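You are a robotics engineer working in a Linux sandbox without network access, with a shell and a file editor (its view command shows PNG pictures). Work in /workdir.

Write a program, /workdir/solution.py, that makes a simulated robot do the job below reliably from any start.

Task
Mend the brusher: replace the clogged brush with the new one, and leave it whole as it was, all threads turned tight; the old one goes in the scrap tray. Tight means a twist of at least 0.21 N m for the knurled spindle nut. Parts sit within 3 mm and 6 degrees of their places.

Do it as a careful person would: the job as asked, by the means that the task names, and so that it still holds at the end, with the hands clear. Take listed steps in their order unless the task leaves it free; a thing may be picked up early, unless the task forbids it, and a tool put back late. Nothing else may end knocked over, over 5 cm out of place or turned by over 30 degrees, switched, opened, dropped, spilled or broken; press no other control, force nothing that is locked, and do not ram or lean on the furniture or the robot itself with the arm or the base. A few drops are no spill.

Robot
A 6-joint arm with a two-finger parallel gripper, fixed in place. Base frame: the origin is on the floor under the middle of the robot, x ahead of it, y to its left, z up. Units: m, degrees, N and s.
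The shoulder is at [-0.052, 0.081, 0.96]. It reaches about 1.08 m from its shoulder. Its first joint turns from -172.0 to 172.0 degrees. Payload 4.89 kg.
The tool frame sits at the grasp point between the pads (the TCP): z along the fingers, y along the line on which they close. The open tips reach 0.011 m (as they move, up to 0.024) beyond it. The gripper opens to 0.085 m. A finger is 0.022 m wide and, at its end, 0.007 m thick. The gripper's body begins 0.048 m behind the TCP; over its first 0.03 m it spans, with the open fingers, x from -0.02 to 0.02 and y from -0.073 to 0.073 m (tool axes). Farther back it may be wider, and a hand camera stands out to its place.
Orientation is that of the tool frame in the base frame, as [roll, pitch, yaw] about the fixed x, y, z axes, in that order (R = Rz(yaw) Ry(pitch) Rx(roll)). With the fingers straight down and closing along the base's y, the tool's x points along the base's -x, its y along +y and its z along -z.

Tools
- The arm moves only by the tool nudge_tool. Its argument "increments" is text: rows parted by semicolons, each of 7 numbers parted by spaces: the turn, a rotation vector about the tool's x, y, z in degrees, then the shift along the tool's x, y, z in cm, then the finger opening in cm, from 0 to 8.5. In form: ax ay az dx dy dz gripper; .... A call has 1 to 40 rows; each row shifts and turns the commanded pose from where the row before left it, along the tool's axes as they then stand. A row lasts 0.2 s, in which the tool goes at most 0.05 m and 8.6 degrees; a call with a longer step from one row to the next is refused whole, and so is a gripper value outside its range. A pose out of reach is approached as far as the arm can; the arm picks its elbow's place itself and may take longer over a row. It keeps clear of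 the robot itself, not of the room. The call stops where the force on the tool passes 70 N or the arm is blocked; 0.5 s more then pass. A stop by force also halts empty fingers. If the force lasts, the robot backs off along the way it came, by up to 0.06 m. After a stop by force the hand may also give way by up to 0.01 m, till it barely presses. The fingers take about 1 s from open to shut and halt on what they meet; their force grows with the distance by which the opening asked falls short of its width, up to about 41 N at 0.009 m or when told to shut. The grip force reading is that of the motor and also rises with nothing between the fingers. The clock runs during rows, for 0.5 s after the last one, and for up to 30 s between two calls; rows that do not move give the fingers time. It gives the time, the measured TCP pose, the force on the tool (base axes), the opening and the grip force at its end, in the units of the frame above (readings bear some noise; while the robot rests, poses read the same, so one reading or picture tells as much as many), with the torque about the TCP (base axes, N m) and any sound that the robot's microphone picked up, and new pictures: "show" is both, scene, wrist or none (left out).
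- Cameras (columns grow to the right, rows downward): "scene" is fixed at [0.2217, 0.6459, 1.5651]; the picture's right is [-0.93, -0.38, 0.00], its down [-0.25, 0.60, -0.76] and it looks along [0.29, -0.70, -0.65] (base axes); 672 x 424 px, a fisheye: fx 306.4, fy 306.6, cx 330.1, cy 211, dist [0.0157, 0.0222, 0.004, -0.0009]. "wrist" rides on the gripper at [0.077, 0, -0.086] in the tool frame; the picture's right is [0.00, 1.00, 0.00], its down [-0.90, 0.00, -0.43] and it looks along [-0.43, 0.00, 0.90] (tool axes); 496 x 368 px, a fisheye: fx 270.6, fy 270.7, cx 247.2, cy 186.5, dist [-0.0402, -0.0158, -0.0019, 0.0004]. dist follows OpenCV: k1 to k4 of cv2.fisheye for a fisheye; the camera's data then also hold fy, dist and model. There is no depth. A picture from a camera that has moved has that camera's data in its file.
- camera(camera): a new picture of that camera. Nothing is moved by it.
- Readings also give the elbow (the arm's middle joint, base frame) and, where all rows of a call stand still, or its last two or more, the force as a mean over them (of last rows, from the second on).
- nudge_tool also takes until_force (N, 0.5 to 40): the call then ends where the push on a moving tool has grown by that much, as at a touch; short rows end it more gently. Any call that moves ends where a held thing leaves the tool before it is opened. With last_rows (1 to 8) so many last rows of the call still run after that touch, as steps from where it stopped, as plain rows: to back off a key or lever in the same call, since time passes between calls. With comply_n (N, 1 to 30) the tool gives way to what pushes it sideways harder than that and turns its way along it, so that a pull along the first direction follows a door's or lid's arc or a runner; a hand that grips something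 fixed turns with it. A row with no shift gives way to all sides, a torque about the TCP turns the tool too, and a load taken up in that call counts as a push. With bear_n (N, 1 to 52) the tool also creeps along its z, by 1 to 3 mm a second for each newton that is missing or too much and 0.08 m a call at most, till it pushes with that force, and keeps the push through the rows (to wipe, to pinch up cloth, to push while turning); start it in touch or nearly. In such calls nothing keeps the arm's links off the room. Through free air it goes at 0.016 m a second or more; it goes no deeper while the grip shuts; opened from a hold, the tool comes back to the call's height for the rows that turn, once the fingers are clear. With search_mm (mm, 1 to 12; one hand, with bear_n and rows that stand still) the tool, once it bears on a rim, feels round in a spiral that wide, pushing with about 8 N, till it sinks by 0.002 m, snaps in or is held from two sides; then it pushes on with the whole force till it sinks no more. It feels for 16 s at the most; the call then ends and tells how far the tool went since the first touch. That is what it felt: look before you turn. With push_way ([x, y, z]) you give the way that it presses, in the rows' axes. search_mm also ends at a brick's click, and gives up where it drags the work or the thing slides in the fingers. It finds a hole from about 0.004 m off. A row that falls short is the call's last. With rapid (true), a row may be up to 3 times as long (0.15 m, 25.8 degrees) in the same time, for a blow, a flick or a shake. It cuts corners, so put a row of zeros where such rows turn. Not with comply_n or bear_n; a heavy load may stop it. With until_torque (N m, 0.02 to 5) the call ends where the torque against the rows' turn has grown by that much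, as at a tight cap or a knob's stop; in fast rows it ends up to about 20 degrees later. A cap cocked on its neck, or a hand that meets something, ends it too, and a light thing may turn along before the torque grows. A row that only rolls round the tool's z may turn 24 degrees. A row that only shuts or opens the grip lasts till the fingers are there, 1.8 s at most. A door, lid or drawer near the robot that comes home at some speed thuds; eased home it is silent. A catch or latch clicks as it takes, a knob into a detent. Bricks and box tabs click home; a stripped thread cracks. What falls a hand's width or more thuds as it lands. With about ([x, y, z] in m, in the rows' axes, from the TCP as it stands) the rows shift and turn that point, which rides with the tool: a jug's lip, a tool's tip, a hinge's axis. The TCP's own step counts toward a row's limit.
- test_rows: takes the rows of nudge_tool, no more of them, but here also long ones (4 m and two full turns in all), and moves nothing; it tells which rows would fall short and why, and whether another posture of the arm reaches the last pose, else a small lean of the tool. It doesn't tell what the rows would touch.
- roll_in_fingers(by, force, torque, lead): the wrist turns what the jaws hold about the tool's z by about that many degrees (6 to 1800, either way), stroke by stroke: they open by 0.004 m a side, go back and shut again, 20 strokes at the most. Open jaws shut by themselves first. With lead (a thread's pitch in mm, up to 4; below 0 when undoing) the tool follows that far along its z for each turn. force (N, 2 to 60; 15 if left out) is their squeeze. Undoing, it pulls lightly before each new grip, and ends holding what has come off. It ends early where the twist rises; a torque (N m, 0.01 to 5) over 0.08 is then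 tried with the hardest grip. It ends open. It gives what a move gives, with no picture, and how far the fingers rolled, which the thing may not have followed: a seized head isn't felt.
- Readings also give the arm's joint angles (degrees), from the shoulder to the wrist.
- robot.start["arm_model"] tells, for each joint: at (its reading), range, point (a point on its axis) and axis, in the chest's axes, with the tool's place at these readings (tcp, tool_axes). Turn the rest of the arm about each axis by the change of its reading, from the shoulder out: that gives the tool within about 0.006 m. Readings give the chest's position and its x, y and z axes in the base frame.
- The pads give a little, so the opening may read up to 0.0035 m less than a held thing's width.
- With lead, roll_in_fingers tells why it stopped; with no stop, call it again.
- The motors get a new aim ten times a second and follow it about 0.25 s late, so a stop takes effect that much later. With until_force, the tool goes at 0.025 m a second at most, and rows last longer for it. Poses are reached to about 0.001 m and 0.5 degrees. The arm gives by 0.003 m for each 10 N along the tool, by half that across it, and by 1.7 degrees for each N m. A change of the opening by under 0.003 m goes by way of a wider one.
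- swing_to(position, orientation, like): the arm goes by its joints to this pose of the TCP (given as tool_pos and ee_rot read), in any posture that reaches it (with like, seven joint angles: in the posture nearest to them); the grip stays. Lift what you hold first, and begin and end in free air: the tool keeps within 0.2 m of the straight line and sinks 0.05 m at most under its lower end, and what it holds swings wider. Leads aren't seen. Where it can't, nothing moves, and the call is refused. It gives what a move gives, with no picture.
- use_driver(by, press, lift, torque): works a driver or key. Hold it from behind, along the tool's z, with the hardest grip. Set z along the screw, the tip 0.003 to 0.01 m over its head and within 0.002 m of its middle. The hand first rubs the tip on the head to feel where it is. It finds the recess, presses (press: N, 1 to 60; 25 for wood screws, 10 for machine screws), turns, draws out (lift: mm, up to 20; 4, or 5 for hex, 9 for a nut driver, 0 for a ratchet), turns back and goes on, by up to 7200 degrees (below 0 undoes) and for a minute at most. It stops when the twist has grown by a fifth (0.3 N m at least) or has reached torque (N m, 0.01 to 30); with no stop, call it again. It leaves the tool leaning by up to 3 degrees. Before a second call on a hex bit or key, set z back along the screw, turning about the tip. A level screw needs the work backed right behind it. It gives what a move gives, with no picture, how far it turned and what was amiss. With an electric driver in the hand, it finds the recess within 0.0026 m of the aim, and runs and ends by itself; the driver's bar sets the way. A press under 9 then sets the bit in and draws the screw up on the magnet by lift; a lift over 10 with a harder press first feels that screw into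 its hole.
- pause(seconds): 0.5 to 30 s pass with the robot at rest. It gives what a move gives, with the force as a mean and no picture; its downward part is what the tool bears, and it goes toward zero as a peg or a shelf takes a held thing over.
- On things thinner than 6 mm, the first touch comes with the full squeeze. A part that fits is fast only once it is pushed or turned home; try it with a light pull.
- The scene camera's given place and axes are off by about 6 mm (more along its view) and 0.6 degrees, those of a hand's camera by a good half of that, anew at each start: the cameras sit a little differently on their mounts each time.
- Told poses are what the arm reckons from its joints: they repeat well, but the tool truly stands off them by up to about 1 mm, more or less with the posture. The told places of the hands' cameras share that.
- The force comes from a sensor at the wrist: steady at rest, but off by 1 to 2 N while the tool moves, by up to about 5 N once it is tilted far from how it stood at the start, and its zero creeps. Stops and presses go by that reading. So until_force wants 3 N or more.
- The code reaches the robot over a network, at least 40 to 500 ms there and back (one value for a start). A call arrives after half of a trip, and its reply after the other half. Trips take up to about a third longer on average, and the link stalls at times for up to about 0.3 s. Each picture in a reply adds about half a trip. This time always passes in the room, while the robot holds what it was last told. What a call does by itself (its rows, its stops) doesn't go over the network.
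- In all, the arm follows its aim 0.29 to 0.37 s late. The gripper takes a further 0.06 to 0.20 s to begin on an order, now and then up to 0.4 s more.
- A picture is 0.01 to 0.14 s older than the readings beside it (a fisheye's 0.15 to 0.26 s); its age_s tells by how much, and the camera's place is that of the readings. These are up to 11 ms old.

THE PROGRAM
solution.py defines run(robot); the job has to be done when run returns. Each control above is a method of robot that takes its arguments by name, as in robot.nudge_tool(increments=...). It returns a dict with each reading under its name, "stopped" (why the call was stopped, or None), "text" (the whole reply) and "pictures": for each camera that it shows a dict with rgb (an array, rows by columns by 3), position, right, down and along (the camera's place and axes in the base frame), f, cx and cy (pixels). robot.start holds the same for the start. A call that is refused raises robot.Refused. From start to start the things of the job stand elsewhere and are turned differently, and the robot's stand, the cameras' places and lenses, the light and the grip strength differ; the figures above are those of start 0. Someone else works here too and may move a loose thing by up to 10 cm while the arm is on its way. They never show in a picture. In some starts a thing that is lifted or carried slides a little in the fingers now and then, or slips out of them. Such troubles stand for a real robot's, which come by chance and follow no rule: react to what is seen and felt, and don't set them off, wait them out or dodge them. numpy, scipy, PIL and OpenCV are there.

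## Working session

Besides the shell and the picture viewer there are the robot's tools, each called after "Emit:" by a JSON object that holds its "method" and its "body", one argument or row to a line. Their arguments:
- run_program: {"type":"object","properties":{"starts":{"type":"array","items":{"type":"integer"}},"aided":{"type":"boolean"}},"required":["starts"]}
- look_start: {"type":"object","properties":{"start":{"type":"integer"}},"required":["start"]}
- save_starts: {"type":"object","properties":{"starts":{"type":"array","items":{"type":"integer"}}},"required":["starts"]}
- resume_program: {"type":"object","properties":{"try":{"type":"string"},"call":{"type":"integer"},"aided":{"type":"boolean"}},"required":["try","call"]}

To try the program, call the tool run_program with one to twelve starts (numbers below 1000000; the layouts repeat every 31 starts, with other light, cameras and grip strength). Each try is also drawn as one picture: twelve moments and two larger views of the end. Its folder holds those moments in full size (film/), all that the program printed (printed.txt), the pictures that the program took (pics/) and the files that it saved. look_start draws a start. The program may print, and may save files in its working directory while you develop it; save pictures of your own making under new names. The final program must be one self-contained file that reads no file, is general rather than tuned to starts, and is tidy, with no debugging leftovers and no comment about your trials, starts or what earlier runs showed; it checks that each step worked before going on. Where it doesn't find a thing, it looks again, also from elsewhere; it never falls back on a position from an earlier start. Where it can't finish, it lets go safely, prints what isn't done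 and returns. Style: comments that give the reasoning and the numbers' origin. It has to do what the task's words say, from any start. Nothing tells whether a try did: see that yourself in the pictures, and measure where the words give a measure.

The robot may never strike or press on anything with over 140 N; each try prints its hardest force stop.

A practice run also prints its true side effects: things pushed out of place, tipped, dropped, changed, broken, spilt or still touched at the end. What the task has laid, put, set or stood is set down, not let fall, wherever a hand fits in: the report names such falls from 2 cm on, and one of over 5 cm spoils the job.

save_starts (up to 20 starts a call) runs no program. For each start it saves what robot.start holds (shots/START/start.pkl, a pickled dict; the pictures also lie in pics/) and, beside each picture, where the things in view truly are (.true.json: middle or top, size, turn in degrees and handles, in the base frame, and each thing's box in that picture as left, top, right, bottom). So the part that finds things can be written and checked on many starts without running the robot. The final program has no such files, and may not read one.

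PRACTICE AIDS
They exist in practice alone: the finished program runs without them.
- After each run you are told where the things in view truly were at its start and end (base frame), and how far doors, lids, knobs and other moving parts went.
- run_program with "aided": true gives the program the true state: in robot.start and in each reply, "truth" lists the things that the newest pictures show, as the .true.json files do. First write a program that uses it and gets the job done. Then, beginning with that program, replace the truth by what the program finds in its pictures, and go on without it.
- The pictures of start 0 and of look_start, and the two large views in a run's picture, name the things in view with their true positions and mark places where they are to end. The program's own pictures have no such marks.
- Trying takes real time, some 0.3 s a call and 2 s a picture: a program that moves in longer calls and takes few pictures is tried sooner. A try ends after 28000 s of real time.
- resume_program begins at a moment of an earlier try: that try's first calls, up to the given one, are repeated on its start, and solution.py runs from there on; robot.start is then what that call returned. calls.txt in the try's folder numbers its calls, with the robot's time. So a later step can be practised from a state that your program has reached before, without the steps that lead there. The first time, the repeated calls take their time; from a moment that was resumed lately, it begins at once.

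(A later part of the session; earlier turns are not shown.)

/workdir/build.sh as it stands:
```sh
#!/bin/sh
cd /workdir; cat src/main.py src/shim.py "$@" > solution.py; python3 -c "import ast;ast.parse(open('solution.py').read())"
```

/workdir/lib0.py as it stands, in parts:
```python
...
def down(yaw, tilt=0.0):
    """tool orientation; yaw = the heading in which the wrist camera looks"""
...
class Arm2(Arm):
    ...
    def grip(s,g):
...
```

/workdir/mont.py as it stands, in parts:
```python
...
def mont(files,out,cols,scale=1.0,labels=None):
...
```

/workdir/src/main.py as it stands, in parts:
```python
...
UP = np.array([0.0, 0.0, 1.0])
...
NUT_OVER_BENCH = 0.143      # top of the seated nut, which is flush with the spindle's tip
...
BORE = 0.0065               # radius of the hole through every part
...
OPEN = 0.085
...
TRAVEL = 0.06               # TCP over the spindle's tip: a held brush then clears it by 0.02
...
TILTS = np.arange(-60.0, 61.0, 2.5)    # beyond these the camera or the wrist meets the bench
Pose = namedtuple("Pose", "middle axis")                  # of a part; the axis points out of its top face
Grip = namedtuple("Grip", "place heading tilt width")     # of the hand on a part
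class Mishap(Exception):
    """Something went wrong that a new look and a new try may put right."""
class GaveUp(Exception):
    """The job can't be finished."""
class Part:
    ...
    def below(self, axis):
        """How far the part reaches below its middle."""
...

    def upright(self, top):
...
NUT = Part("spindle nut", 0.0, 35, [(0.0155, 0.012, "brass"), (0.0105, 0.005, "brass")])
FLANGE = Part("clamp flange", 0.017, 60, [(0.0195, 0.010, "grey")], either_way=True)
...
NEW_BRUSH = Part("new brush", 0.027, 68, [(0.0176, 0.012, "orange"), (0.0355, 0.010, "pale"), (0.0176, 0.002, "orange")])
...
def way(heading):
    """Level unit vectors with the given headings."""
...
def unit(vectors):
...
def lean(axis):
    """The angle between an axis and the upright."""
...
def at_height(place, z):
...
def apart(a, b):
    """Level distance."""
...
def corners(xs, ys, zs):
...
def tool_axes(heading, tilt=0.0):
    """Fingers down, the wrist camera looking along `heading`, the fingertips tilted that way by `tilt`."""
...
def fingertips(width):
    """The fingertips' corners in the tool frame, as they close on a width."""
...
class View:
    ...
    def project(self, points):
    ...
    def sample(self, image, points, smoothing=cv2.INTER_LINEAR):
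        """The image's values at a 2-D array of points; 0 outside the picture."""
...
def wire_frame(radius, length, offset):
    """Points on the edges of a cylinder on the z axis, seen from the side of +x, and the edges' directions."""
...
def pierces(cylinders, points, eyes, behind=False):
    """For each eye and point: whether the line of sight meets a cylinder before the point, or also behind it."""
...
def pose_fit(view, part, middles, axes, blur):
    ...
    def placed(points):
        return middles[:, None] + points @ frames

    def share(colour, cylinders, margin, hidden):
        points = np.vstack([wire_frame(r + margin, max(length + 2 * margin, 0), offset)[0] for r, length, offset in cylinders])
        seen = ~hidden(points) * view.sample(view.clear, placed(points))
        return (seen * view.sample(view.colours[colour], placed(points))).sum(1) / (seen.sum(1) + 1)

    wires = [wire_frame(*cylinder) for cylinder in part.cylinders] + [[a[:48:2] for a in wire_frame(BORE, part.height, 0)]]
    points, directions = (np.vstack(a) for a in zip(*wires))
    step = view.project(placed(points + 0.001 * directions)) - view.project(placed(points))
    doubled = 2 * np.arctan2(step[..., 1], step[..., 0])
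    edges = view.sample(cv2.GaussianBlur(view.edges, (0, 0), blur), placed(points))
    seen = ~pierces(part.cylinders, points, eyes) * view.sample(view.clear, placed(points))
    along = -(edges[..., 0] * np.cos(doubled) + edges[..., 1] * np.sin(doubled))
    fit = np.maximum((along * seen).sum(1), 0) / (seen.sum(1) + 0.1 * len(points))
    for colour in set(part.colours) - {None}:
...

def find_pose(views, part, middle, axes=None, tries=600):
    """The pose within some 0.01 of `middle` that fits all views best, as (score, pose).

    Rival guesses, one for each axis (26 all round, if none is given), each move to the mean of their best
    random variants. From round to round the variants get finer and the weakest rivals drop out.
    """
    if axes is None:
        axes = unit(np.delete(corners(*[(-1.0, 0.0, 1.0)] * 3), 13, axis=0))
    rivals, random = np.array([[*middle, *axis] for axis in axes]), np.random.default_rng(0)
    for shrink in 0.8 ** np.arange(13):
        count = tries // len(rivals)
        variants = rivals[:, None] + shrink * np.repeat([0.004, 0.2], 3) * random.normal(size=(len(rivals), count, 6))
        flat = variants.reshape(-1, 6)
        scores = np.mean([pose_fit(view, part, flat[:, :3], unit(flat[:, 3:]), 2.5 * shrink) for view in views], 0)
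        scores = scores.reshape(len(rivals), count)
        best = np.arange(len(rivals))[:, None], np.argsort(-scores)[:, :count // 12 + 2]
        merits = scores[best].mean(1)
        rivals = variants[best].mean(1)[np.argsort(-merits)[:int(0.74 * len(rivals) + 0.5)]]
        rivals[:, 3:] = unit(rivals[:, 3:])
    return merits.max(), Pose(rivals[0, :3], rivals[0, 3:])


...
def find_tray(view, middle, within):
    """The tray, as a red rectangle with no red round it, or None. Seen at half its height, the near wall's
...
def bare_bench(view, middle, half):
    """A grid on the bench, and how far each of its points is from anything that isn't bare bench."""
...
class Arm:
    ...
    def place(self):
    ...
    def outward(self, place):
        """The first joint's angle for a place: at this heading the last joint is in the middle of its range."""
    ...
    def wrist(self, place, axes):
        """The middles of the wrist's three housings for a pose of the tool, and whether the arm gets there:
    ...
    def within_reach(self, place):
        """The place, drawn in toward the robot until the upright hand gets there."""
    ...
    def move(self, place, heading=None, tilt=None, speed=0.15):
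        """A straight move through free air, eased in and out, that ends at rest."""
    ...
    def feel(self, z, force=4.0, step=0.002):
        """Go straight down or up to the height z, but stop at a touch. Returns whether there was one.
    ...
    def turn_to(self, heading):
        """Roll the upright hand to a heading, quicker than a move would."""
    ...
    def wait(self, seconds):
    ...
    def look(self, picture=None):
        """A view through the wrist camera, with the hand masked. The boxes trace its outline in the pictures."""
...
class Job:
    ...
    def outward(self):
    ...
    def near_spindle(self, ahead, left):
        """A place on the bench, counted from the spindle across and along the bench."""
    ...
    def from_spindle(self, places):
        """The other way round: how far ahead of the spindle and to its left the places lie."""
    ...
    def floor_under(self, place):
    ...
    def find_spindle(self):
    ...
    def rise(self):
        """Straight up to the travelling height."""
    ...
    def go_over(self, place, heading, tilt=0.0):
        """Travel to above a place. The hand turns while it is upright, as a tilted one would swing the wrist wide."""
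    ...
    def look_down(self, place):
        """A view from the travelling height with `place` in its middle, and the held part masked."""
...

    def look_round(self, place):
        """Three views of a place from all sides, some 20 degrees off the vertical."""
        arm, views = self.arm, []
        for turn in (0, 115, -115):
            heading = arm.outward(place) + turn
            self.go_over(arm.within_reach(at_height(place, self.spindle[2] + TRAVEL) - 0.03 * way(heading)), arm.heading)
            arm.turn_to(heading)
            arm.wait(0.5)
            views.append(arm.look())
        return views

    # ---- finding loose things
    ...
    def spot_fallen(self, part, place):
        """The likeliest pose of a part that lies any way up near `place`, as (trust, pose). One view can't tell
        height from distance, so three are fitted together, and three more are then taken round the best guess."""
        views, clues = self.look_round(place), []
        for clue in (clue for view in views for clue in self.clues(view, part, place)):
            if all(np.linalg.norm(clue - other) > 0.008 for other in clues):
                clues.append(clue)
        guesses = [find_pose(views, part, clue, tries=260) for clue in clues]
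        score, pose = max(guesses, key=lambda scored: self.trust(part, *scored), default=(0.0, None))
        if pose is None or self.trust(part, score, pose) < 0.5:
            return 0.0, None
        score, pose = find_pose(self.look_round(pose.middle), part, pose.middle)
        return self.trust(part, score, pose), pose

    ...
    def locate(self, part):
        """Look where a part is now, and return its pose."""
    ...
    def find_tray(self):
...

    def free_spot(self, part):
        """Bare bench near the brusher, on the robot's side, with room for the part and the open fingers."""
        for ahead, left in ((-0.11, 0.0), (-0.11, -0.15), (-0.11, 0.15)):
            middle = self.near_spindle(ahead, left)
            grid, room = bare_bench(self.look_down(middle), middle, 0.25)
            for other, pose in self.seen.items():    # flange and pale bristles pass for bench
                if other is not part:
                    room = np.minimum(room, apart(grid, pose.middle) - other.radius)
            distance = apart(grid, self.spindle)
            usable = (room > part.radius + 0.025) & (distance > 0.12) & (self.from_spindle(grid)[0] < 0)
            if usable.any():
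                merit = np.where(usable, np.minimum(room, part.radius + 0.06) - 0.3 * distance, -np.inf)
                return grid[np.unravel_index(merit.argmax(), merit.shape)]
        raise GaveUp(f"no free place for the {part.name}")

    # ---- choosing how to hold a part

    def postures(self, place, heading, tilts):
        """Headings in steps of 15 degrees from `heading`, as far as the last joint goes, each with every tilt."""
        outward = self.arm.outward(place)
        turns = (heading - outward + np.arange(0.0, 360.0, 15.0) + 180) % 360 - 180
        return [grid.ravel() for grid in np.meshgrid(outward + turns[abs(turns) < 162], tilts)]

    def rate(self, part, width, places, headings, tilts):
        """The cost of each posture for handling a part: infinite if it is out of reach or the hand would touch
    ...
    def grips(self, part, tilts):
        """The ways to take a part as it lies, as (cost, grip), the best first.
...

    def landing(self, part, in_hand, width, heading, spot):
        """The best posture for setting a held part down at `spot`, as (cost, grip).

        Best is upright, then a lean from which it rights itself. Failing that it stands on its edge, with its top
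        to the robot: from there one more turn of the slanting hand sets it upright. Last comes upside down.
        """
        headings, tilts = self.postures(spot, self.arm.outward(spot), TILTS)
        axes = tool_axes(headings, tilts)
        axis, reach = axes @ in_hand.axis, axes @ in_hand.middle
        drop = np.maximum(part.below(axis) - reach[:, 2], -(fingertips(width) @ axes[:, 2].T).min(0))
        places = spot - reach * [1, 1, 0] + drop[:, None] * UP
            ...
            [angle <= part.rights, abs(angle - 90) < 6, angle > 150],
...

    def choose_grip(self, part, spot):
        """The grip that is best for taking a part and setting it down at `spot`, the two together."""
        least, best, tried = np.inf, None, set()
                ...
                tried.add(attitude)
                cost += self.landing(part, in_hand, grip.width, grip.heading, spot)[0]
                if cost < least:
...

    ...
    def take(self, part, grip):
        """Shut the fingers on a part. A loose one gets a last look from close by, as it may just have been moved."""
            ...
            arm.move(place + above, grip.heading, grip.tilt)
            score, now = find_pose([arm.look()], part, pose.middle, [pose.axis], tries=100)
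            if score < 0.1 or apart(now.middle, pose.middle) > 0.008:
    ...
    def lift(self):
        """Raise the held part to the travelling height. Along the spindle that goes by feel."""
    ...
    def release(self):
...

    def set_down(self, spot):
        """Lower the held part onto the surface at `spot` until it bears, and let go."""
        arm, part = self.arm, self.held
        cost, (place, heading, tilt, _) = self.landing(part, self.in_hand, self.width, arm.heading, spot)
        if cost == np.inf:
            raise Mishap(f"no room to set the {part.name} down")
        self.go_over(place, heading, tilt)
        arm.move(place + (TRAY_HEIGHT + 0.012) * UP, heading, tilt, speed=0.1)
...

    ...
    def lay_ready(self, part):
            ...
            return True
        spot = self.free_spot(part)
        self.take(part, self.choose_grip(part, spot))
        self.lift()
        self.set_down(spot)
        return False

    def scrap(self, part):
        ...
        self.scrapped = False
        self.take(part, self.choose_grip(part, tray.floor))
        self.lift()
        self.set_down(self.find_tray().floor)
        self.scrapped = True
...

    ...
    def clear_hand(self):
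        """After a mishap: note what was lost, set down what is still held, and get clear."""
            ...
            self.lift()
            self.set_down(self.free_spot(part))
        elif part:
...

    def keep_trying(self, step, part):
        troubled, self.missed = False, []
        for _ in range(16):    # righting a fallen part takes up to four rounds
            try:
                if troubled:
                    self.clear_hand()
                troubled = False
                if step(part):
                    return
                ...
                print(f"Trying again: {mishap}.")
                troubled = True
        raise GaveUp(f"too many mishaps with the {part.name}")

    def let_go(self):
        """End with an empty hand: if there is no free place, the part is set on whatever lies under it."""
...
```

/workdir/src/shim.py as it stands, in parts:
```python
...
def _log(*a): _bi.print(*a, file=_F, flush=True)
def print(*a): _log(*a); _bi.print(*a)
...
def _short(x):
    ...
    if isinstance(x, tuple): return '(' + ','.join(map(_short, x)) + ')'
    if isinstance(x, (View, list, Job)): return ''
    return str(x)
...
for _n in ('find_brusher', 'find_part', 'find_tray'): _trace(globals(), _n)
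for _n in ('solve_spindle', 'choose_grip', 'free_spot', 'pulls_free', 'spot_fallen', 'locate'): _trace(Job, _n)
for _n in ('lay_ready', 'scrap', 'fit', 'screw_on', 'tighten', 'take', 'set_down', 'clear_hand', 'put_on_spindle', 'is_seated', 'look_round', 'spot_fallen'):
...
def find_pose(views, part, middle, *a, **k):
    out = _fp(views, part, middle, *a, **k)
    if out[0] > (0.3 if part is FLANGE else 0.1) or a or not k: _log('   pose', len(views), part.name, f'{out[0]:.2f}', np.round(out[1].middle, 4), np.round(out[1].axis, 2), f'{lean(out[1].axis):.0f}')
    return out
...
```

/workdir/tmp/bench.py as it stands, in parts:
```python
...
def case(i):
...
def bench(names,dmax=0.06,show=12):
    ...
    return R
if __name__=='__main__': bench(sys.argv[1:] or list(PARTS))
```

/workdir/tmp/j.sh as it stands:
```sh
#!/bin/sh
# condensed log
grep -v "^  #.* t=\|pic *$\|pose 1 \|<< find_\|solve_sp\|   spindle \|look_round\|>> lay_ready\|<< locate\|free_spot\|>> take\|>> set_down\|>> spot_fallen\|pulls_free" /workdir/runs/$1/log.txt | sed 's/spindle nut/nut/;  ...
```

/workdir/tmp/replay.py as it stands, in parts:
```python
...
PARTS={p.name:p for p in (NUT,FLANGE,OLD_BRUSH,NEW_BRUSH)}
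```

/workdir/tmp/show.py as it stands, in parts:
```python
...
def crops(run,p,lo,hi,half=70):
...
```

```bash
cd /workdir && cat > tmp/bshow.py <<'EOF'
import sys; sys.path.insert(0,'/workdir/tmp')
from bench import *
ims=[];lab=[]
for i in map(int,sys.argv[1:]):
    run,name,place,views,(tp,tt),sp,o,calls=case(i); h=int(PARTS[name].radius*1500)
    print(i,run,calls,tp,tt,sp)
    for v in views:
        u=v.project(tp).astype(int); src=np.pad((v.rgb*150).clip(0,255).astype(np.uint8),((99,99),(99,99),(0,0)))
        ims.append(cv2.resize(src[u[1]-h+99:u[1]+h+99,u[0]-h+99:u[0]+h+99],(140,140),interpolation=cv2.INTER_CUBIC)); lab.append(f'{i} t{tt}')
mont(ims,'/workdir/tmp/m.png',9,1,lab)
EOF
python3 tmp/bshow.py 0 271 272 186 22 273 181 182 327
```

```text
0 023_start1 [166, 170, 174] [0.647 0.447 0.748] 180 [0.7761 0.4232 0.8824]
271 028_start8 [211, 215, 219] [0.395 0.463 0.748] 180 [0.5992 0.4585 0.8825]
272 028_start8 [223, 227, 231] [0.395 0.463 0.748] 180 [0.5992 0.4585 0.8825]
186 028_start17 [478, 482, 486] [0.417 0.428 0.748] 0 [0.5993 0.4587 0.8826]
22 023_start1 [1150, 1154, 1158] [0.923 0.331 0.755] 90 [0.7761 0.4232 0.8824]
273 028_start8 [254, 258, 262] [0.51  0.364 0.755] 90 [0.5992 0.4585 0.8825]
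181 028_start17 [380, 384, 388] [0.404 0.552 0.756] 0 [0.5993 0.4587 0.8826]
182 028_start17 [392, 396, 400] [0.404 0.552 0.756] 0 [0.5993 0.4587 0.8826]
327 031_start103 [241, 245, 249] [0.646 0.322 0.755] 90 [0.776  0.423  0.8825]
```

View /workdir/tmp/m.png

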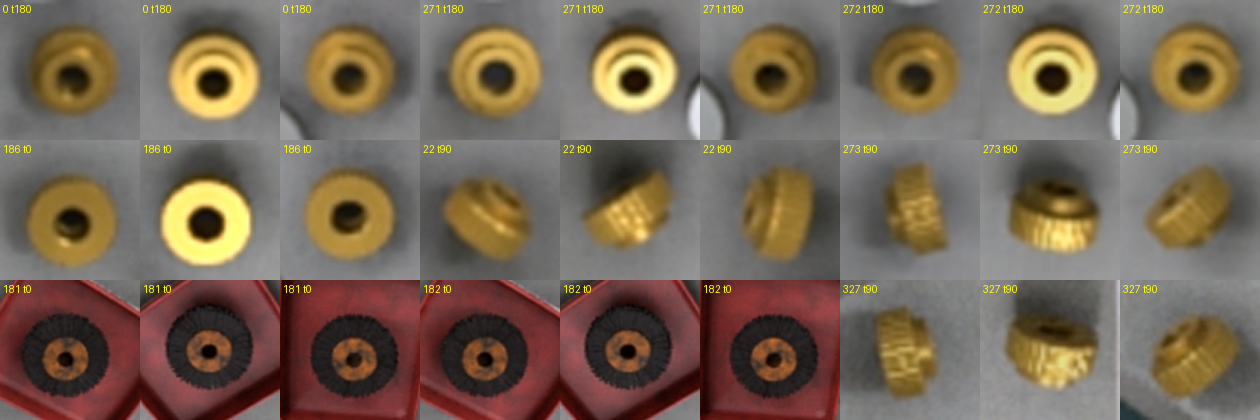

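```bash
cd /workdir && python3 - <<'EOF'
p='src/main.py'
s=open(p).read()
def rep(a,b):
    global s
    assert s.count(a)==1,(a,s.count(a))
    s=s.replace(a,b)
old=s[s.index("    def share(colour, cylinders, margin, hidden):"):s.index("    wires = [wire_frame(*cylinder)")]
rep(old,'''    def outline(cylinders, margin):
        return np.vstack([wire_frame(radius + margin, length, offset)[0] + wire_frame(0.0, 2 * margin, 0.0)[0][0] * 0
                          for radius, length, offset in cylinders])

    def share(colour, points, seen):
        seen = seen * view.sample(view.clear, placed(points))
        return (seen * view.sample(view.colours[colour], placed(points))).sum(1) / (seen.sum(1) + 1)

''')
open('/tmp/x.py','w').write(s)
EOF
cat > tmp/fit2.py <<'EOF'
import sys; sys.path.insert(0,'/workdir/tmp')
import bench
from bench import *
P=dict(outline=True,power=2,floor=True,mi=0.002,mo=0.002,tries=600,blur=2.5)
def wire(radius,length,offset,margin=0.0):
    ring, count = way(np.arange(7.5, 360.0, 15.0)), int(length / 0.003) + 1
    radius,length=radius+margin,max(length+2*margin,0)
    flank = (offset + ((np.arange(count) + 0.5) / count - 0.5) * length)[:, None] * UP
    points = [radius * ring + (offset + side * length / 2) * UP for side in (-1, 1)]
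    points += [flank + [0.0, side * radius, 0.0] for side in (-1, 1)]
    return np.vstack(points)
def pose_fit(view, part, middles, axes, blur):
    across = unit(np.cross(axes, view.place - middles))
    frames = np.stack([np.cross(across, axes), across, axes], 1)
    eyes = (frames @ (view.place - middles)[..., None])[..., 0]
    def placed(points): return middles[:, None] + points @ frames
    def share(colour, points, seen):
        seen = seen * view.sample(view.clear, placed(points))
        return (seen * view.sample(view.colours[colour], placed(points))).sum(1) / (seen.sum(1) + 1)
    wires = [wire_frame(*cylinder) for cylinder in part.cylinders] + [[a[:48:2] for a in wire_frame(BORE, part.height, 0)]]
    points, directions = (np.vstack(a) for a in zip(*wires))
    step = view.project(placed(points + 0.001 * directions)) - view.project(placed(points))
    doubled = 2 * np.arctan2(step[..., 1], step[..., 0])
    edges = view.sample(cv2.GaussianBlur(view.edges, (0, 0), blur), placed(points))
    seen = ~pierces(part.cylinders, points, eyes) * view.sample(view.clear, placed(points))
    along = -(edges[..., 0] * np.cos(doubled) + edges[..., 1] * np.sin(doubled))
    if P.get('clip'): along=np.maximum(along,0)
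    fit = np.maximum((along * seen).sum(1), 0) / (seen.sum(1) + 0.1 * len(points))
    for colour in set(part.colours) - {None}:
        own = [cylinder for cylinder, its in zip(part.cylinders, part.colours) if its == colour]
        others = [cylinder for cylinder in part.cylinders if cylinder not in own]
        inner,outer=(np.vstack([wire(*c,m) for c in own]) for m in (-P['mi'],P['mo']))
        rim=~pierces(own,outer,eyes,behind=True)
        fit *= share(colour, inner, ~pierces(others, inner, eyes)&(rim|(not P['outline']))) ** P['power']
        if colour not in ("grey", "pale"):
            fit *= (1 - share(colour, outer, rim)) ** P['power']
    return fit
def find_pose(views, part, middle, floor, axes=None, tries=600):
    if axes is None:
        axes = unit(np.delete(corners(*[(-1.0, 0.0, 1.0)] * 3), 13, axis=0))
    rivals, random = np.array([[*middle, *axis] for axis in axes]), np.random.default_rng(0)
    for shrink in 0.8 ** np.arange(13):
        count = tries // len(rivals)
        variants = rivals[:, None] + shrink * np.repeat([0.004, 0.2], 3) * random.normal(size=(len(rivals), count, 6))
        variants[...,3:]=unit(variants[...,3:])
        if P['floor']: variants[...,2]=np.maximum(variants[...,2],floor+part.below(variants[...,3:])-0.0005)
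        flat = variants.reshape(-1, 6)
        scores = np.mean([pose_fit(view, part, flat[:, :3], flat[:, 3:], P['blur'] * shrink) for view in views], 0)
        scores = scores.reshape(len(rivals), count)
        best = np.arange(len(rivals))[:, None], np.argsort(-scores)[:, :count // 12 + 2]
        merits = scores[best].mean(1)
        rivals = variants[best].mean(1)[np.argsort(-merits)[:int(0.74 * len(rivals) + 0.5)]]
        rivals[:, 3:] = unit(rivals[:, 3:])
    return merits.max(), Pose(rivals[0, :3], rivals[0, 3:])
def one(i):
    run,name,place,views,(tp,tt),sp,o,calls=case(i); part=PARTS[name]; out=[]; t=time.process_time()
    for off in ([0.002,-0.001,0.002],[-0.002,0.002,-0.002]):
        s,p=find_pose(views,part,tp+off,sp[2]-0.143,tries=P['tries'])
        l=float(lean(p.axis)); e=abs(l-tt) if part is not FLANGE else min(abs(l-tt),abs(180-l-tt))
        out.append((s,e,np.linalg.norm(p.middle-tp)*1000))
    return i,run,calls[0],name,tt,out,time.process_time()-t
bench_mod=sys.modules['bench']; bench_mod.one=one
if __name__=='__main__':
    for opt in sys.argv[2:]:
        old=dict(P); P.update(eval(f'dict({opt})')); print('##',opt,flush=True); bench_mod.bench([sys.argv[1]]); P.clear(); P.update(old)
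EOF
time OMP_NUM_THREADS=1 OPENBLAS_NUM_THREADS=1 python3 tmp/fit2.py "spindle nut" "outline=False" "" "power=4" "mi=0.001,power=3"
```

```text
## outline=False
spindle nut 29 score min/10%/med [0.17 0.2  0.32] lean err med/90/max [  3.  28. 179.] >12: 8 >25: 7 pos [1.3 3.  4.5] t 3.0
   bad: [(0, 180, [(0.38, 179), (0.38, 179)]), (23, 90, [(0.21, 40), (0.29, 2)]), (186, 0, [(0.3, 17), (0.3, 8)]), (241, 0, [(0.3, 27), (0.3, 28)]), (242, 0, [(0.35, 1), (0.3, 28)]), (327, 90, [(0.18, 52), (0.22, 0)])]
## 
spindle nut 29 score min/10%/med [0.11 0.21 0.33] lean err med/90/max [  3. 121. 180.] >12: 8 >25: 8 pos [0.9 2.3 4.6] t 2.9
   bad: [(0, 180, [(0.41, 179), (0.41, 179)]), (124, 152, [(0.15, 122), (0.15, 0)]), (127, 152, [(0.11, 146), (0.13, 120)]), (241, 0, [(0.33, 27), (0.37, 3)]), (272, 180, [(0.33, 179), (0.33, 179)])]
## power=4
spindle nut 29 score min/10%/med [0.08 0.16 0.26] lean err med/90/max [  3.  36. 179.] >12: 14 >25: 11 pos [1.1 4.8 8.1] t 2.9
   bad: [(0, 180, [(0.31, 179), (0.28, 0)]), (30, 0, [(0.25, 32), (0.21, 33)]), (124, 152, [(0.1, 110), (0.1, 98)]), (127, 152, [(0.08, 111), (0.09, 73)]), (186, 0, [(0.23, 40), (0.24, 9)]), (241, 0, [(0.26, 29), (0.26, 29)]), (271, 180, [(0.22, 15), (0.25, 9)]), (328, 0, [(0.29, 31), (0.28, 14)]), (329, 0, [(0.31, 2), (0.31, 15)])]
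## mi=0.001,power=3
spindle nut 29 score min/10%/med [0.05 0.14 0.26] lean err med/90/max [  3.  27. 109.] >12: 12 >25: 7 pos [1.1 4.1 7.6] t 2.9
   bad: [(30, 0, [(0.3, 8), (0.29, 12)]), (65, 9, [(0.29, 15), (0.33, 1)]), (124, 152, [(0.07, 0), (0.07, 77)]), (127, 152, [(0.05, 109), (0.06, 71)]), (186, 0, [(0.23, 30), (0.22, 12)]), (241, 0, [(0.27, 29), (0.27, 26)]), (242, 0, [(0.27, 28), (0.27, 6)]), (328, 0, [(0.26, 15), (0.26, 12)])]
real	6m1.926s
user	9m8.052s
sys	2m20.436s
```

```bash
cd /workdir && cat tmp/juggle.py; python3 - <<'EOF'
p='src/main.py'
s=open(p).read()
def rep(a,b):
    global s
    assert s.count(a)==1,(a,s.count(a))
    s=s.replace(a,b)

# --- nothing sinks into the floor
rep('''def find_pose(views, part, middle, axes=None, tries=600):
    """The pose within some 0.01 of `middle` that fits all views best, as (score, pose).
''','''def find_pose(views, part, middle, floor, axes=None, tries=600):
    """The pose within some 0.01 of `middle`, and not under the floor, that fits all views best, as (score, pose).
''')
rep('''        flat = variants.reshape(-1, 6)
        scores = np.mean([pose_fit(view, part, flat[:, :3], unit(flat[:, 3:]), 2.5 * shrink) for view in views], 0)
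''','''        variants[..., 3:] = unit(variants[..., 3:])
        variants[..., 2] = np.maximum(variants[..., 2], floor + part.below(variants[..., 3:]))
        flat = variants.reshape(-1, 6)
        scores = np.mean([pose_fit(view, part, flat[:, :3], flat[:, 3:], 2.5 * shrink) for view in views], 0)
''')
rep('''    def look_round(self, place):
        """Three views of a place from all sides, some 20 degrees off the vertical."""
        arm, views = self.arm, []
        for turn in (0, 115, -115):
            heading = arm.outward(place) + turn
            self.go_over(arm.within_reach(at_height(place, self.spindle[2] + TRAVEL) - 0.03 * way(heading)), arm.heading)
            arm.turn_to(heading)
            arm.wait(0.5)
            views.append(arm.look())
        return views
''','''    def look_round(self, place, part=None):
        """Three views of a place from all sides, some 20 degrees off the vertical. If a part is known to lie there,
        the hand comes down as far as there is room: from 40 degrees its outline tells much more."""
        arm, views = self.arm, []
        for turn in (0, 115, -115):
            heading = arm.outward(place) + turn
            lookout = arm.within_reach(at_height(place, self.spindle[2] + TRAVEL) - 0.04 * way(heading))
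            self.go_over(lookout, arm.heading)
            arm.turn_to(heading)
            if part:
                heights = np.arange(place[2] + part.radius + 0.04, lookout[2], 0.02)
                places = lookout + (heights - lookout[2])[:, None] * UP
                roomy = self.rate(part, OPEN, places, np.full(len(places), heading), np.zeros(len(places))) < 5
                if roomy.any() and arm.feel(heights[roomy][0], 6.0, 0.005):
                    self.rise()
            arm.wait(0.5)
            views.append(arm.look())
        return views
''')
rep('''        guesses = [find_pose(views, part, clue, tries=260) for clue in clues]
''','''        guesses = [find_pose(views, part, clue, self.floor_under(clue), tries=260) for clue in clues]
''')
rep('''        score, pose = find_pose(self.look_round(pose.middle), part, pose.middle)
''','''        score, pose = find_pose(self.look_round(pose.middle, part), part, pose.middle, self.floor_under(pose.middle))
''')
rep('''find_pose([arm.look()], part, pose.middle, [pose.axis], tries=100)''','''find_pose([arm.look()], part, pose.middle, self.bench, [pose.axis], tries=100)''')

rep('''        troubled, self.missed = False, []
        for _ in range(16):    # righting a fallen part takes up to four rounds
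            try:
                if troubled:
                    self.clear_hand()
                troubled = False
''','''        mishaps, troubled, self.missed = 0, False, []
        for _ in range(16):    # righting a fallen part takes up to four rounds
            try:
                if troubled:
                    self.clear_hand()
                    if mishaps > 1:    # it may not stand the way it seems to
                        self.fallen.add(part)
                troubled = False
''')
rep('''                troubled = True
''','''                mishaps, troubled = mishaps + 1, True
''')
open(p,'w').write(s)
EOF
```

```text
def _run(robot, ROUNDS=8):
    job = Job(robot); arm = job.arm
    job.find_spindle()
    rng = np.random.default_rng(int(1e6 * job.spindle[0]) % 10000)
    for step, part in ((job.look_over, NEW_BRUSH), (job.lay_ready, NUT), (job.lay_ready, FLANGE), (job.scrap, OLD_BRUSH)):
        job.keep_trying(step, part)
    parts = [FLANGE, NEW_BRUSH, NUT, OLD_BRUSH]
    for k in range(ROUNDS):
        if not parts: break
        part = parts[k % len(parts)]
        try:
            job.locate(part)
            job.take(part, job.grips(part, TILTS)[0][1]); job.lift()
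            while True:
                spot = job.near_spindle(rng.uniform(-0.11, 0.02), rng.uniform(-0.16, 0.14))
                z = job.bench + rng.uniform(0.07, 0.2); tilt = rng.uniform(-40, 40) * (rng.random() < 0.6); heading = job.outward + rng.uniform(-150, 150)
                if job.rate(part, 0.085, at_height(spot, z - 0.03)[None], np.array([heading]), np.array([tilt]))[0] < 30: break
            job.go_over(spot, heading, tilt); arm.move(at_height(spot, z), heading, tilt)
            _log('DROP', part.name, np.round(spot, 3), round(z, 3), round(tilt))
            arm.fingers(OPEN); job.fallen.add(part); job.release(); arm.wait(2.0)
        except Mishap as m:
            print('mishap in drop', m); job.clear_hand()
        try:
            n0 = robot.n
            job.keep_trying(job.scrap if part is OLD_BRUSH else job.lay_ready, part)
            _log('READY', part.name, robot.n - n0)
        except GaveUp as g:
            print('GAVE UP', g); job.let_go(); parts = [p for p in parts if p is not part]; job.seen.pop(part, None)
```

```bash
cd /workdir && python3 - <<'EOF'
p='src/main.py'
s=open(p).read()
def rep(a,b,n=1):
    global s
    assert s.count(a)==n,(a,s.count(a))
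    s=s.replace(a,b)
old=s[s.index("    def free_spot(self, part):"):s.index("    # ---- choosing how to hold a part")]
rep(old,'''    def free_spots(self, part):
        """Places of bare bench within reach, with room for the part and the open fingers, the best first.

        A part that is let fall bounces and rolls. So the best places lie level with the brusher, as far from the
        bench's edge (0.2 before it) as from the leaflet.
        """
        arm, spots = self.arm, []
        for ahead, left in ((-0.05, -0.15), (-0.11, 0.0), (-0.11, 0.15)):
            middle = self.near_spindle(ahead, left)
            grid, room = bare_bench(self.look_down(middle), middle, 0.25)
            for other, pose in self.seen.items():    # flange and pale bristles pass for bench
                if other is not part:
                    room = np.minimum(room, apart(grid, pose.middle) - other.radius)
            distance, depth, outward = apart(grid, self.spindle), self.from_spindle(grid)[0], arm.outward(grid)
            reached = arm.wrist(grid + 0.01 * way(outward) + (NUT_OVER_BENCH + TRAVEL) * UP, tool_axes(outward))[1]
            usable = reached & (room > part.radius + 0.025) & (distance > 0.125) & (depth < 0)
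            merit = np.minimum(room, part.radius + 0.06) + 0.6 * depth - 0.15 * distance
            while usable.any() and len(spots) < 5:
                spots.append(grid[usable][merit[usable].argmax()])
                usable &= apart(grid, spots[-1]) > 0.07
            if spots:
                return spots
        raise GaveUp(f"no free place for the {part.name}")

''')
old=s[s.index("    def landing(self, part, in_hand, width, heading, spot):"):s.index("    def choose_grip(self, part, spot):")]
rep(old,'''    def landing(self, part, in_hand, width, heading, spots):
        """The best posture for setting a held part down at one of the spots, as (cost, grip).

        Best is upright, then a lean from which it rights itself. Failing that it stands on its edge, with its top
        to the robot: from there one more turn of the slanting hand sets it upright. Last comes upside down.
        A leaning part is a wheel, and should point along the bench rather than off it.
        """
        least, best = np.inf, None
        for dislike, spot in zip(range(0, 100, 10), spots):
            if dislike > least:
                break
            headings, tilts = self.postures(spot, self.arm.outward(spot), TILTS)
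            axes = tool_axes(headings, tilts)
            axis, reach = axes @ in_hand.axis, axes @ in_hand.middle
            drop = np.maximum(part.below(axis) - reach[:, 2], -(fingertips(width) @ axes[:, 2].T).min(0))
            places = spot - reach * [1, 1, 0] + drop[:, None] * UP
            angle = np.minimum(lean(axis), lean(-axis)) if part.either_way else lean(axis)
            costs = (self.rate(part, width, places, headings, tilts) + dislike + 0.03 * abs(headings - heading)
                     + 20 * abs(axis @ way(self.facing + 90))
                     + np.select([angle <= part.rights, abs(angle - 90) < 6, angle > 150],
                                 [angle, 140 + 30 * (axis @ way(self.arm.outward(spot))), 420 - angle], 400))
            i = costs.argmin()
            if costs[i] < least:
                least, best = costs[i], Grip(places[i], headings[i], tilts[i], width)
        return least, best

''')
rep('''    def choose_grip(self, part, spot):
        """The grip that is best for taking a part and setting it down at `spot`, the two together."""''','''    def choose_grip(self, part, spots):
        """The grip that is best for taking a part and setting it down at one of the spots, the two together."""''')
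rep("grip.width, grip.heading, spot)[0]","grip.width, grip.heading, spots)[0]")
rep('''    def set_down(self, spot):
        """Lower the held part onto the surface at `spot` until it bears, and let go."""
        arm, part = self.arm, self.held
        cost, (place, heading, tilt, _) = self.landing(part, self.in_hand, self.width, arm.heading, spot)
        if cost == np.inf:
            raise Mishap(f"no room to set the {part.name} down")
''','''    def set_down(self, spots):
        """Lower the held part onto the surface at one of the spots until it bears, and let go."""
        arm, part = self.arm, self.held
        _, posture = self.landing(part, self.in_hand, self.width, arm.heading, spots)
        if posture is None:
            raise Mishap(f"no room to set the {part.name} down")
        place, heading, tilt, _ = posture
''')
rep('''        spot = self.free_spot(part)
        self.take(part, self.choose_grip(part, spot))
        self.lift()
        self.set_down(spot)
''','''        spots = self.free_spots(part)
        self.take(part, self.choose_grip(part, spots))
        self.lift()
        self.set_down(spots)
''')
rep("self.choose_grip(part, tray.floor)","self.choose_grip(part, [tray.floor])")
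rep("self.set_down(self.find_tray().floor)","self.set_down([self.find_tray().floor])")
rep("self.set_down(self.free_spot(part))","self.set_down(self.free_spots(part))")
open(p,'w').write(s)
p='src/shim.py'
s=open(p).read()
rep("'free_spot'","'free_spots'")
rep("    if isinstance(x, (View, list, Job)): return ''","    if isinstance(x, list) and x and isinstance(x[0], np.ndarray): return str(np.round(x, 3)[:, :2].tolist())\n    if isinstance(x, (View, list, Job)): return ''")
rep("or a or not k:","or len(a) > 1 or not k:")
open(p,'w').write(s)
EOF
cat > tmp/poses.py <<'EOF'

def _run(robot, ROUNDS=6):
    """lay the nut (and now and then flange/brush) in odd poses, gently, then let the program right it"""
    job = Job(robot); arm = job.arm
    job.find_spindle()
    rng = np.random.default_rng(int(1e6 * job.spindle[0]) % 10000)
    for step, part in ((job.look_over, NEW_BRUSH), (job.lay_ready, NUT), (job.lay_ready, FLANGE)):
        job.keep_trying(step, part)
    for k, part in enumerate([NUT, NUT, NEW_BRUSH, NUT, FLANGE][:ROUNDS]):
        try:
            job.locate(part)
            G = [g for c, g in job.grips(part, TILTS) if abs(g.tilt) >= 45]
            if not G: G = [g for c, g in job.grips(part, TILTS)]
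            g = G[0]; job.take(part, g); job.lift()
            for _ in range(500):
                spot = job.near_spindle(rng.uniform(-0.09, 0.0), rng.uniform(-0.22, -0.0))
                z = job.bench + (0.045 if k % 2 == 0 else 0.06); tilt = -np.sign(g.tilt) * (rng.uniform(40, 50) if k == 0 else 60); heading = job.outward + rng.uniform(-150, 150)
                if apart(spot, job.spindle) > 0.1 and all(apart(spot, p.middle) > 0.07 for q, p in job.seen.items() if q is not part) and job.rate(part, job.width, at_height(spot, z - 0.01)[None], np.array([heading]), np.array([tilt]))[0] < 60: break
            job.go_over(spot, heading, tilt); arm.move(at_height(spot, z + 0.03), heading, tilt); arm.feel(job.bench + 0.02)
            _log('DROP', part.name, np.round(spot, 3), round(g.tilt), round(tilt))
            job.fallen.add(part); job.release(); arm.wait(2.0)
        except Mishap as m:
            print('mishap in drop', m); job.clear_hand()
        try:
            n0 = robot.n
            job.keep_trying(job.lay_ready, part)
            _log('READY', part.name, robot.n - n0)
        except GaveUp as g:
            print('GAVE UP', g); job.let_go(); return
EOF
sed -i 's/free_spot\\|//' tmp/j.sh; ./build.sh tmp/poses.py && echo ok
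```

```text
ok
```

Emit:
{"method": "run_program", "body": {
  "starts": [103,102,101,20],
  "aided": true
}}

```text
start 103: the program ran to its end; ended at 1373 s after 581 calls; force stops 0; side effects: none; picture: runs/032_start103/film.png
truly, at the start (base frame, m): new brush middle [0.75, 0.301, 0.752], turned 112.0 degrees; clamp flange middle [0.776, 0.423, 0.861], turned -45.0 degrees; knurled spindle nut middle [0.776, 0.423, 0.874], turned -45.0 degrees; clogged brush middle [0.776, 0.423, 0.844], turned -45.0 degrees; scrap tray top [0.636, 0.513, 0.744], turned -25.0 degrees
truly, at the end (base frame, m): new brush middle [0.872, 0.096, 0.752], turned 145.0 degrees; clamp flange middle [0.868, 0.237, 0.745], turned 149.0 degrees; knurled spindle nut middle [0.864, 0.331, 0.748], turned 158.0 degrees; clogged brush middle [0.776, 0.423, 0.844], turned -45.0 degrees; scrap tray top [0.636, 0.513, 0.744], turned -25.0 degrees; scrap tray middle [0.636, 0.513, 0.755], turned -25.0 degrees; leaflet middle [0.965, 0.621, 0.873], turned -62.0 degrees
Trying again: stopped in row 9: the held thing left the tool; the commanded pose is now the measured one.
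END clock 1373.1 calls 581

start 102: the program ran to its end; ended at 1941 s after 719 calls; force stops 0; side effects: none; picture: runs/032_start102/film.png
truly, at the start (base frame, m): new brush middle [0.85, -0.473, 0.752], turned -126.0 degrees; clamp flange middle [0.898, -0.2, 0.861], turned -90.0 degrees; knurled spindle nut middle [0.898, -0.2, 0.874], turned -90.0 degrees; clogged brush middle [0.898, -0.2, 0.844], turned -90.0 degrees; scrap tray top [0.932, -0.019, 0.744], turned -127.0 degrees
truly, at the end (base frame, m): new brush middle [0.786, -0.484, 0.752], turned -162.0 degrees; clamp flange middle [0.838, -0.403, 0.745], turned 128.0 degrees; knurled spindle nut middle [0.868, -0.334, 0.748], turned 49.0 degrees; leaflet middle [1.188, -0.069, 0.873], turned -77.0 degrees
mishap in drop stopped in row 9: the held thing left the tool; the commanded pose is now the measured one
Trying again: stopped in row 8: the held thing left the tool; the commanded pose is now the measured one.
END clock 1940.6 calls 719

start 101: the program ran to its end; ended at 1879 s after 675 calls; force stops 0; side effects: none; picture: runs/032_start101/film.png
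truly, at the start (base frame, m): new brush middle [0.673, 0.312, 0.752], turned -21.0 degrees; clamp flange middle [0.6, 0.458, 0.861], turned -45.0 degrees; knurled spindle nut middle [0.6, 0.458, 0.874], turned -45.0 degrees; clogged brush middle [0.6, 0.458, 0.844], turned -45.0 degrees; scrap tray top [0.409, 0.598, 0.744], turned -76.0 degrees; blue plug middle [0.175, 0.671, 0.747], turned -45.0 degrees; yellow plug middle [0.232, 0.727, 0.747], turned -45.0 degrees; green plug middle [0.175, 0.727, 0.747], turned -45.0 degrees; scrap tray middle [0.409, 0.598, 0.755], turned -76.0 degrees; red plug middle [0.232, 0.784, 0.747], turned -45.0 degrees
truly, at the end (base frame, m): scrap tray top [0.409, 0.598, 0.744], turned -76.0 degrees; yellow plug middle [0.232, 0.727, 0.747], turned -45.0 degrees; red plug middle [0.232, 0.784, 0.747], turned -45.0 degrees; green plug middle [0.175, 0.727, 0.747], turned -45.0 degrees; scrap tray middle [0.409, 0.598, 0.755], turned -76.0 degrees; blue plug middle [0.175, 0.671, 0.747], turned -45.0 degrees; air line chart middle [0.302, 1.164, 0.873], turned -45.0 degrees; leaflet middle [0.758, 0.715, 0.873], turned -51.0 degrees
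GAVE UP the clamp flange was not found
END clock 1878.9 calls 675

start 20: the program ran to its end; ended at 1993 s after 804 calls; force stops 0; side effects: none; picture: runs/032_start20/film.png
truly, at the start (base frame, m): new brush middle [0.878, 0.354, 0.752], turned 59.0 degrees; clamp flange middle [0.741, 0.529, 0.861], turned -45.0 degrees; knurled spindle nut middle [0.741, 0.529, 0.874], turned -45.0 degrees; clogged brush middle [0.741, 0.529, 0.844], turned -45.0 degrees; scrap tray top [0.62, 0.689, 0.744], turned -66.0 degrees
truly, at the end (base frame, m): new brush middle [0.739, 0.369, 0.752], turned -86.0 degrees; clamp flange middle [0.857, 0.341, 0.745], turned -112.0 degrees; knurled spindle nut middle [0.823, 0.423, 0.748], turned -87.0 degrees; clogged brush middle [0.741, 0.529, 0.844], turned -44.0 degrees; scrap tray top [0.62, 0.689, 0.744], turned -66.0 degrees; leaflet middle [0.954, 0.672, 0.873], turned -52.0 degrees; scrap tray middle [0.62, 0.689, 0.755], turned -66.0 degrees
Trying again: stopped in row 8: the held thing left the tool; the commanded pose is now the measured one.
Trying again: stopped in row 10: the held thing left the tool; the commanded pose is now the measured one.
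Trying again: stopped in row 8: the held thing left the tool; the commanded pose is now the measured one.
mishap in drop stopped in row 13: the held thing left the tool; the commanded pose is now the measured one
END clock 1992.7 calls 804
```

```bash
cd /workdir && cat > tmp/fits.py <<'EOF'
import re,sys,numpy as np
# each final fit against the truth
SH={'spindle nut':'nut','clamp flange':'fl','new brush':'new','clogged brush':'old'}
for run in sys.argv[1:]:
    L=open(f'/workdir/runs/{run}/log.txt').read().split('\n'); T={}; out=[]; low=[]
    for l in L:
        for t in re.finditer(r'(\w+) (\[[^\]]*\]) y(\S+) t(\d+)',l): T[t[1]]=(np.array(eval(t[2])),int(t[4]))
        m=re.search(r'p=\[.*?, .*?, (.*?)\]',l)
        if m: z=float(m[1])
        if ' pic' in l: low.append(z)
        m=re.match(r'<< spot_fallen +(\w+ \w+) \[.*?\] -> \(([\d.]+),\(\[(.*?)\],\[(.*?)\]',l)
        if m:
            p=SH[m[1]]; ax=np.array(m[4].split(),float); mid=np.array(m[3].split(),float)
            out.append(f"{p} t{T[p][1]}>{np.degrees(np.arccos(np.clip(ax[2],-1,1))):.0f} s{float(m[2]):.1f} e{np.linalg.norm(mid-T[p][0])*1000:.0f} lo{sum(z<0.9 for z in low[-3:])}")
        elif l.startswith('<< spot_fallen'): out.append('none')
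        if l.startswith(('DROP','READY','GAVE','Trying','mishap')): out.append('\n ['+l[:12].split()[0]+']' if not l.startswith('READY') else 'OK')
    print(run,'; '.join(out))
EOF
python3 tmp/fits.py 032_start103 032_start102 032_start101 032_start20; grep -n -A12 "DROP clamp" runs/032_start101/log.txt | cut -c1-140 | grep "DROP\|pic"; grep "pic.* fl " runs/032_start101/log.txt | tail -2
```

```text
032_start103 
 [DROP]; nut t90>89 s2.3 e1 lo3; OK; 
 [DROP]; nut t0>4 s0.8 e95 lo3; nut t0>1 s1.7 e1 lo3; OK; 
 [DROP]; new t180>178 s2.1 e1 lo3; 
 [Trying]; new t180>178 s1.8 e1 lo3; new t0>2 s2.4 e1 lo3; OK; 
 [DROP]; nut t90>93 s2.5 e1 lo3; OK; 
 [DROP]; fl t180>0 s0.8 e1 lo3; fl t180>179 s1.0 e0 lo3; OK
032_start102 
 [DROP]; nut t90>90 s2.3 e2 lo3; OK; 
 [mishap]; nut t180>178 s2.1 e2 lo3; nut t90>90 s2.2 e2 lo3; 
 [Trying]; nut t90>91 s2.4 e2 lo3; nut t0>6 s2.2 e2 lo3; OK; 
 [DROP]; new t90>91 s0.9 e2 lo3; new t90>91 s0.9 e2 lo3; new t90>91 s1.0 e1 lo3; new t90>90 s1.0 e2 lo3; new t90>89 s1.5 e3 lo3; OK; 
 [DROP]; nut t90>91 s1.8 e2 lo3; OK; 
 [DROP]; fl t180>177 s1.1 e1 lo3; OK
032_start101 
 [DROP]; nut t90>90 s2.5 e1 lo3; OK; 
 [DROP]; nut t90>90 s1.8 e0 lo3; OK; 
 [DROP]; new t180>179 s2.6 e1 lo3; new t0>1 s2.7 e0 lo3; OK; 
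 [DROP]; nut t90>90 s2.4 e1 lo3; OK; 
 [DROP]; fl t104>77 s0.0 e0 lo3; fl t104>76 s0.0 e0 lo3; none; fl t104>76 s0.0 e0 lo3; fl t104>114 s0.0 e109 lo3; fl t104>126 s0.0 e174 lo3; fl t104>115 s0.0 e222 lo3; none; none; 
 [GAVE]
032_start20 
 [Trying]; fl t0>176 s0.9 e1 lo0; fl t0>177 s1.0 e1 lo0; fl t0>2 s1.0 e2 lo0; none; fl t0>179 s1.0 e2 lo0; none; none; none; none; 
 [DROP]; nut t90>91 s2.6 e2 lo3; OK; 
 [DROP]; nut t90>88 s1.7 e2 lo3; 
 [Trying]; nut t180>176 s2.5 e2 lo3; nut t90>92 s2.6 e2 lo3; OK; 
 [DROP]; new t90>92 s1.1 e2 lo3; 
 [Trying]; new t90>89 s1.7 e2 lo3; OK; 
 [mishap]; nut t0>2 s2.5 e1 lo3; OK; 
 [DROP]; fl t180>178 s1.2 e1 lo3; OK
602:DROP clamp flange [0.618 0.352 0.74 ] 45 -60
613-  #460 pic fl [0.596, 0.355, 0.761] y-101.0 t104
  #115 pic fl [0.478, 0.484, 0.745] y-50.0 t0; old [0.599, 0.459, 0.844] y-45.0 t0
  #460 pic fl [0.596, 0.355, 0.761] y-101.0 t104
```

```bash
cd /workdir && sed -n '602,$p' runs/032_start101/log.txt | grep "pose 3\|<< spot_fallen" | cut -c1-100 | awk '/spot_fallen/{print prev; print "  --"; next} {prev=$0}' | grep -v "^  --"; echo; sed -n '602,660p' runs/032_start101/log.txt | grep "pose 3" | cut -c1-100; echo; grep -m12 "pose 3\|pic.* fl \|held thing" runs/032_start20/log.txt | cut -c1-130; python3 - <<'EOF'
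import sys; sys.path.insert(0,'/workdir/tmp')
from show import *
al=crops('032_start101',[0.596,0.355,0.761],455,490,45)[:6]
n=int([re.match(r'\s+#(\d+)',l)[1] for l in open('/workdir/runs/032_start20/log.txt') if 'held thing' in l][0])
L=[l for l in open('/workdir/runs/032_start20/log.txt') if re.search(r'pic.*fl \[',l)]
p=eval(re.search(r'fl (\[.*?\])',L[1])[1]); print(n,p)
al+=crops('032_start20',p,n,n+40,45)[:6]
mont([a for a,b in al],'tmp/m.png',6,2,[b for a,b in al])
EOF
```

```text
   pose 3 clamp flange 0.32 [0.5958 0.355  0.7613] [-0.97  0.12  0.23] 77
   pose 3 clamp flange 0.34 [0.5959 0.3551 0.761 ] [-0.96  0.13  0.24] 76
   pose 3 clamp flange 0.38 [0.5957 0.3546 0.7615] [ 0.94 -0.15 -0.29] 107
   pose 3 clamp flange 0.34 [0.5958 0.3549 0.7614] [-0.96  0.13  0.25] 76
   pose 3 clamp flange 0.13 [0.7049 0.3474 0.7611] [-0.72  0.56 -0.4 ] 114
   pose 3 clamp flange 0.13 [0.7023 0.2169 0.7599] [ 0.61 -0.53 -0.59] 126
   pose 3 clamp flange 0.26 [0.439  0.5116 0.7655] [ 0.2  -0.88 -0.42] 115
   pose 3 clamp flange 0.34 [0.2725 0.5215 0.7619] [ 0.65  0.69 -0.32] 109
   pose 3 clamp flange 0.34 [0.2725 0.5215 0.7619] [ 0.65  0.69 -0.32] 109

   pose 3 clamp flange 0.35 [0.5957 0.3548 0.7631] [-0.95  0.13  0.29] 73
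   pose 3 clamp flange 0.30 [0.4575 0.5122 0.7578] [-0.19  0.74  0.65] 50
   pose 3 clamp flange 0.35 [0.5957 0.3548 0.7629] [-0.95  0.13  0.29] 73
   pose 3 clamp flange 0.30 [0.4644 0.5135 0.7579] [-0.17  0.75  0.64] 50
   pose 3 clamp flange 0.30 [0.4388 0.5072 0.7584] [ 0.11 -0.75 -0.65] 131
   pose 3 clamp flange 0.35 [0.5957 0.3548 0.7631] [-0.95  0.13  0.29] 73
   pose 3 clamp flange 0.32 [0.5958 0.355  0.7613] [-0.97  0.12  0.23] 77

  #2 pic new [0.878, 0.354, 0.752] y59.0 t0; fl [0.741, 0.529, 0.861] y-45.0 t0; nut [0.741, 0.529, 0.874] y-45.0 t0; old [0.741, 
  #106 t=210.4 n=10 {'until_force': 20.0} p=[0.7403, 0.53, 0.9008] e=[179.9, -0.2, -150.9] F=[0.5, 0.3, 0.4] T=[-0.04, 0.05, 0.01]
Trying again: stopped in row 8: the held thing left the tool; the commanded pose is now the measured one.
   pose 3 clamp flange 0.44 [0.74   0.5303 0.861 ] [-0.06 -0.    1.  ] 3
   pose 3 clamp flange 0.30 [0.9211 0.5604 0.7597] [0.75 0.55 0.37] 68
   pose 3 clamp flange 0.33 [0.8724 0.631  0.7622] [0.8  0.4  0.45] 63
   pose 3 clamp flange 0.43 [0.74   0.5301 0.8614] [-0.08  0.01  1.  ] 5
   pose 3 clamp flange 0.40 [0.7404 0.5297 0.862 ] [-0.    0.07 -1.  ] 176
   pose 3 clamp flange 0.43 [0.7405 0.5306 0.861 ] [ 0.04 -0.   -1.  ] 178
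   pose 3 clamp flange 0.31 [0.8133 0.6784 0.7592] [0.72 0.5  0.47] 62
   pose 3 clamp flange 0.43 [0.7405 0.5306 0.8609] [-0.04 -0.    1.  ] 2
   pose 3 clamp flange 0.42 [0.7405 0.5296 0.862 ] [-0.02  0.05 -1.  ] 177Traceback (most recent call last):
  File "<stdin>", line 4, in <module>
TypeError: 'NoneType' object is not subscriptable
```

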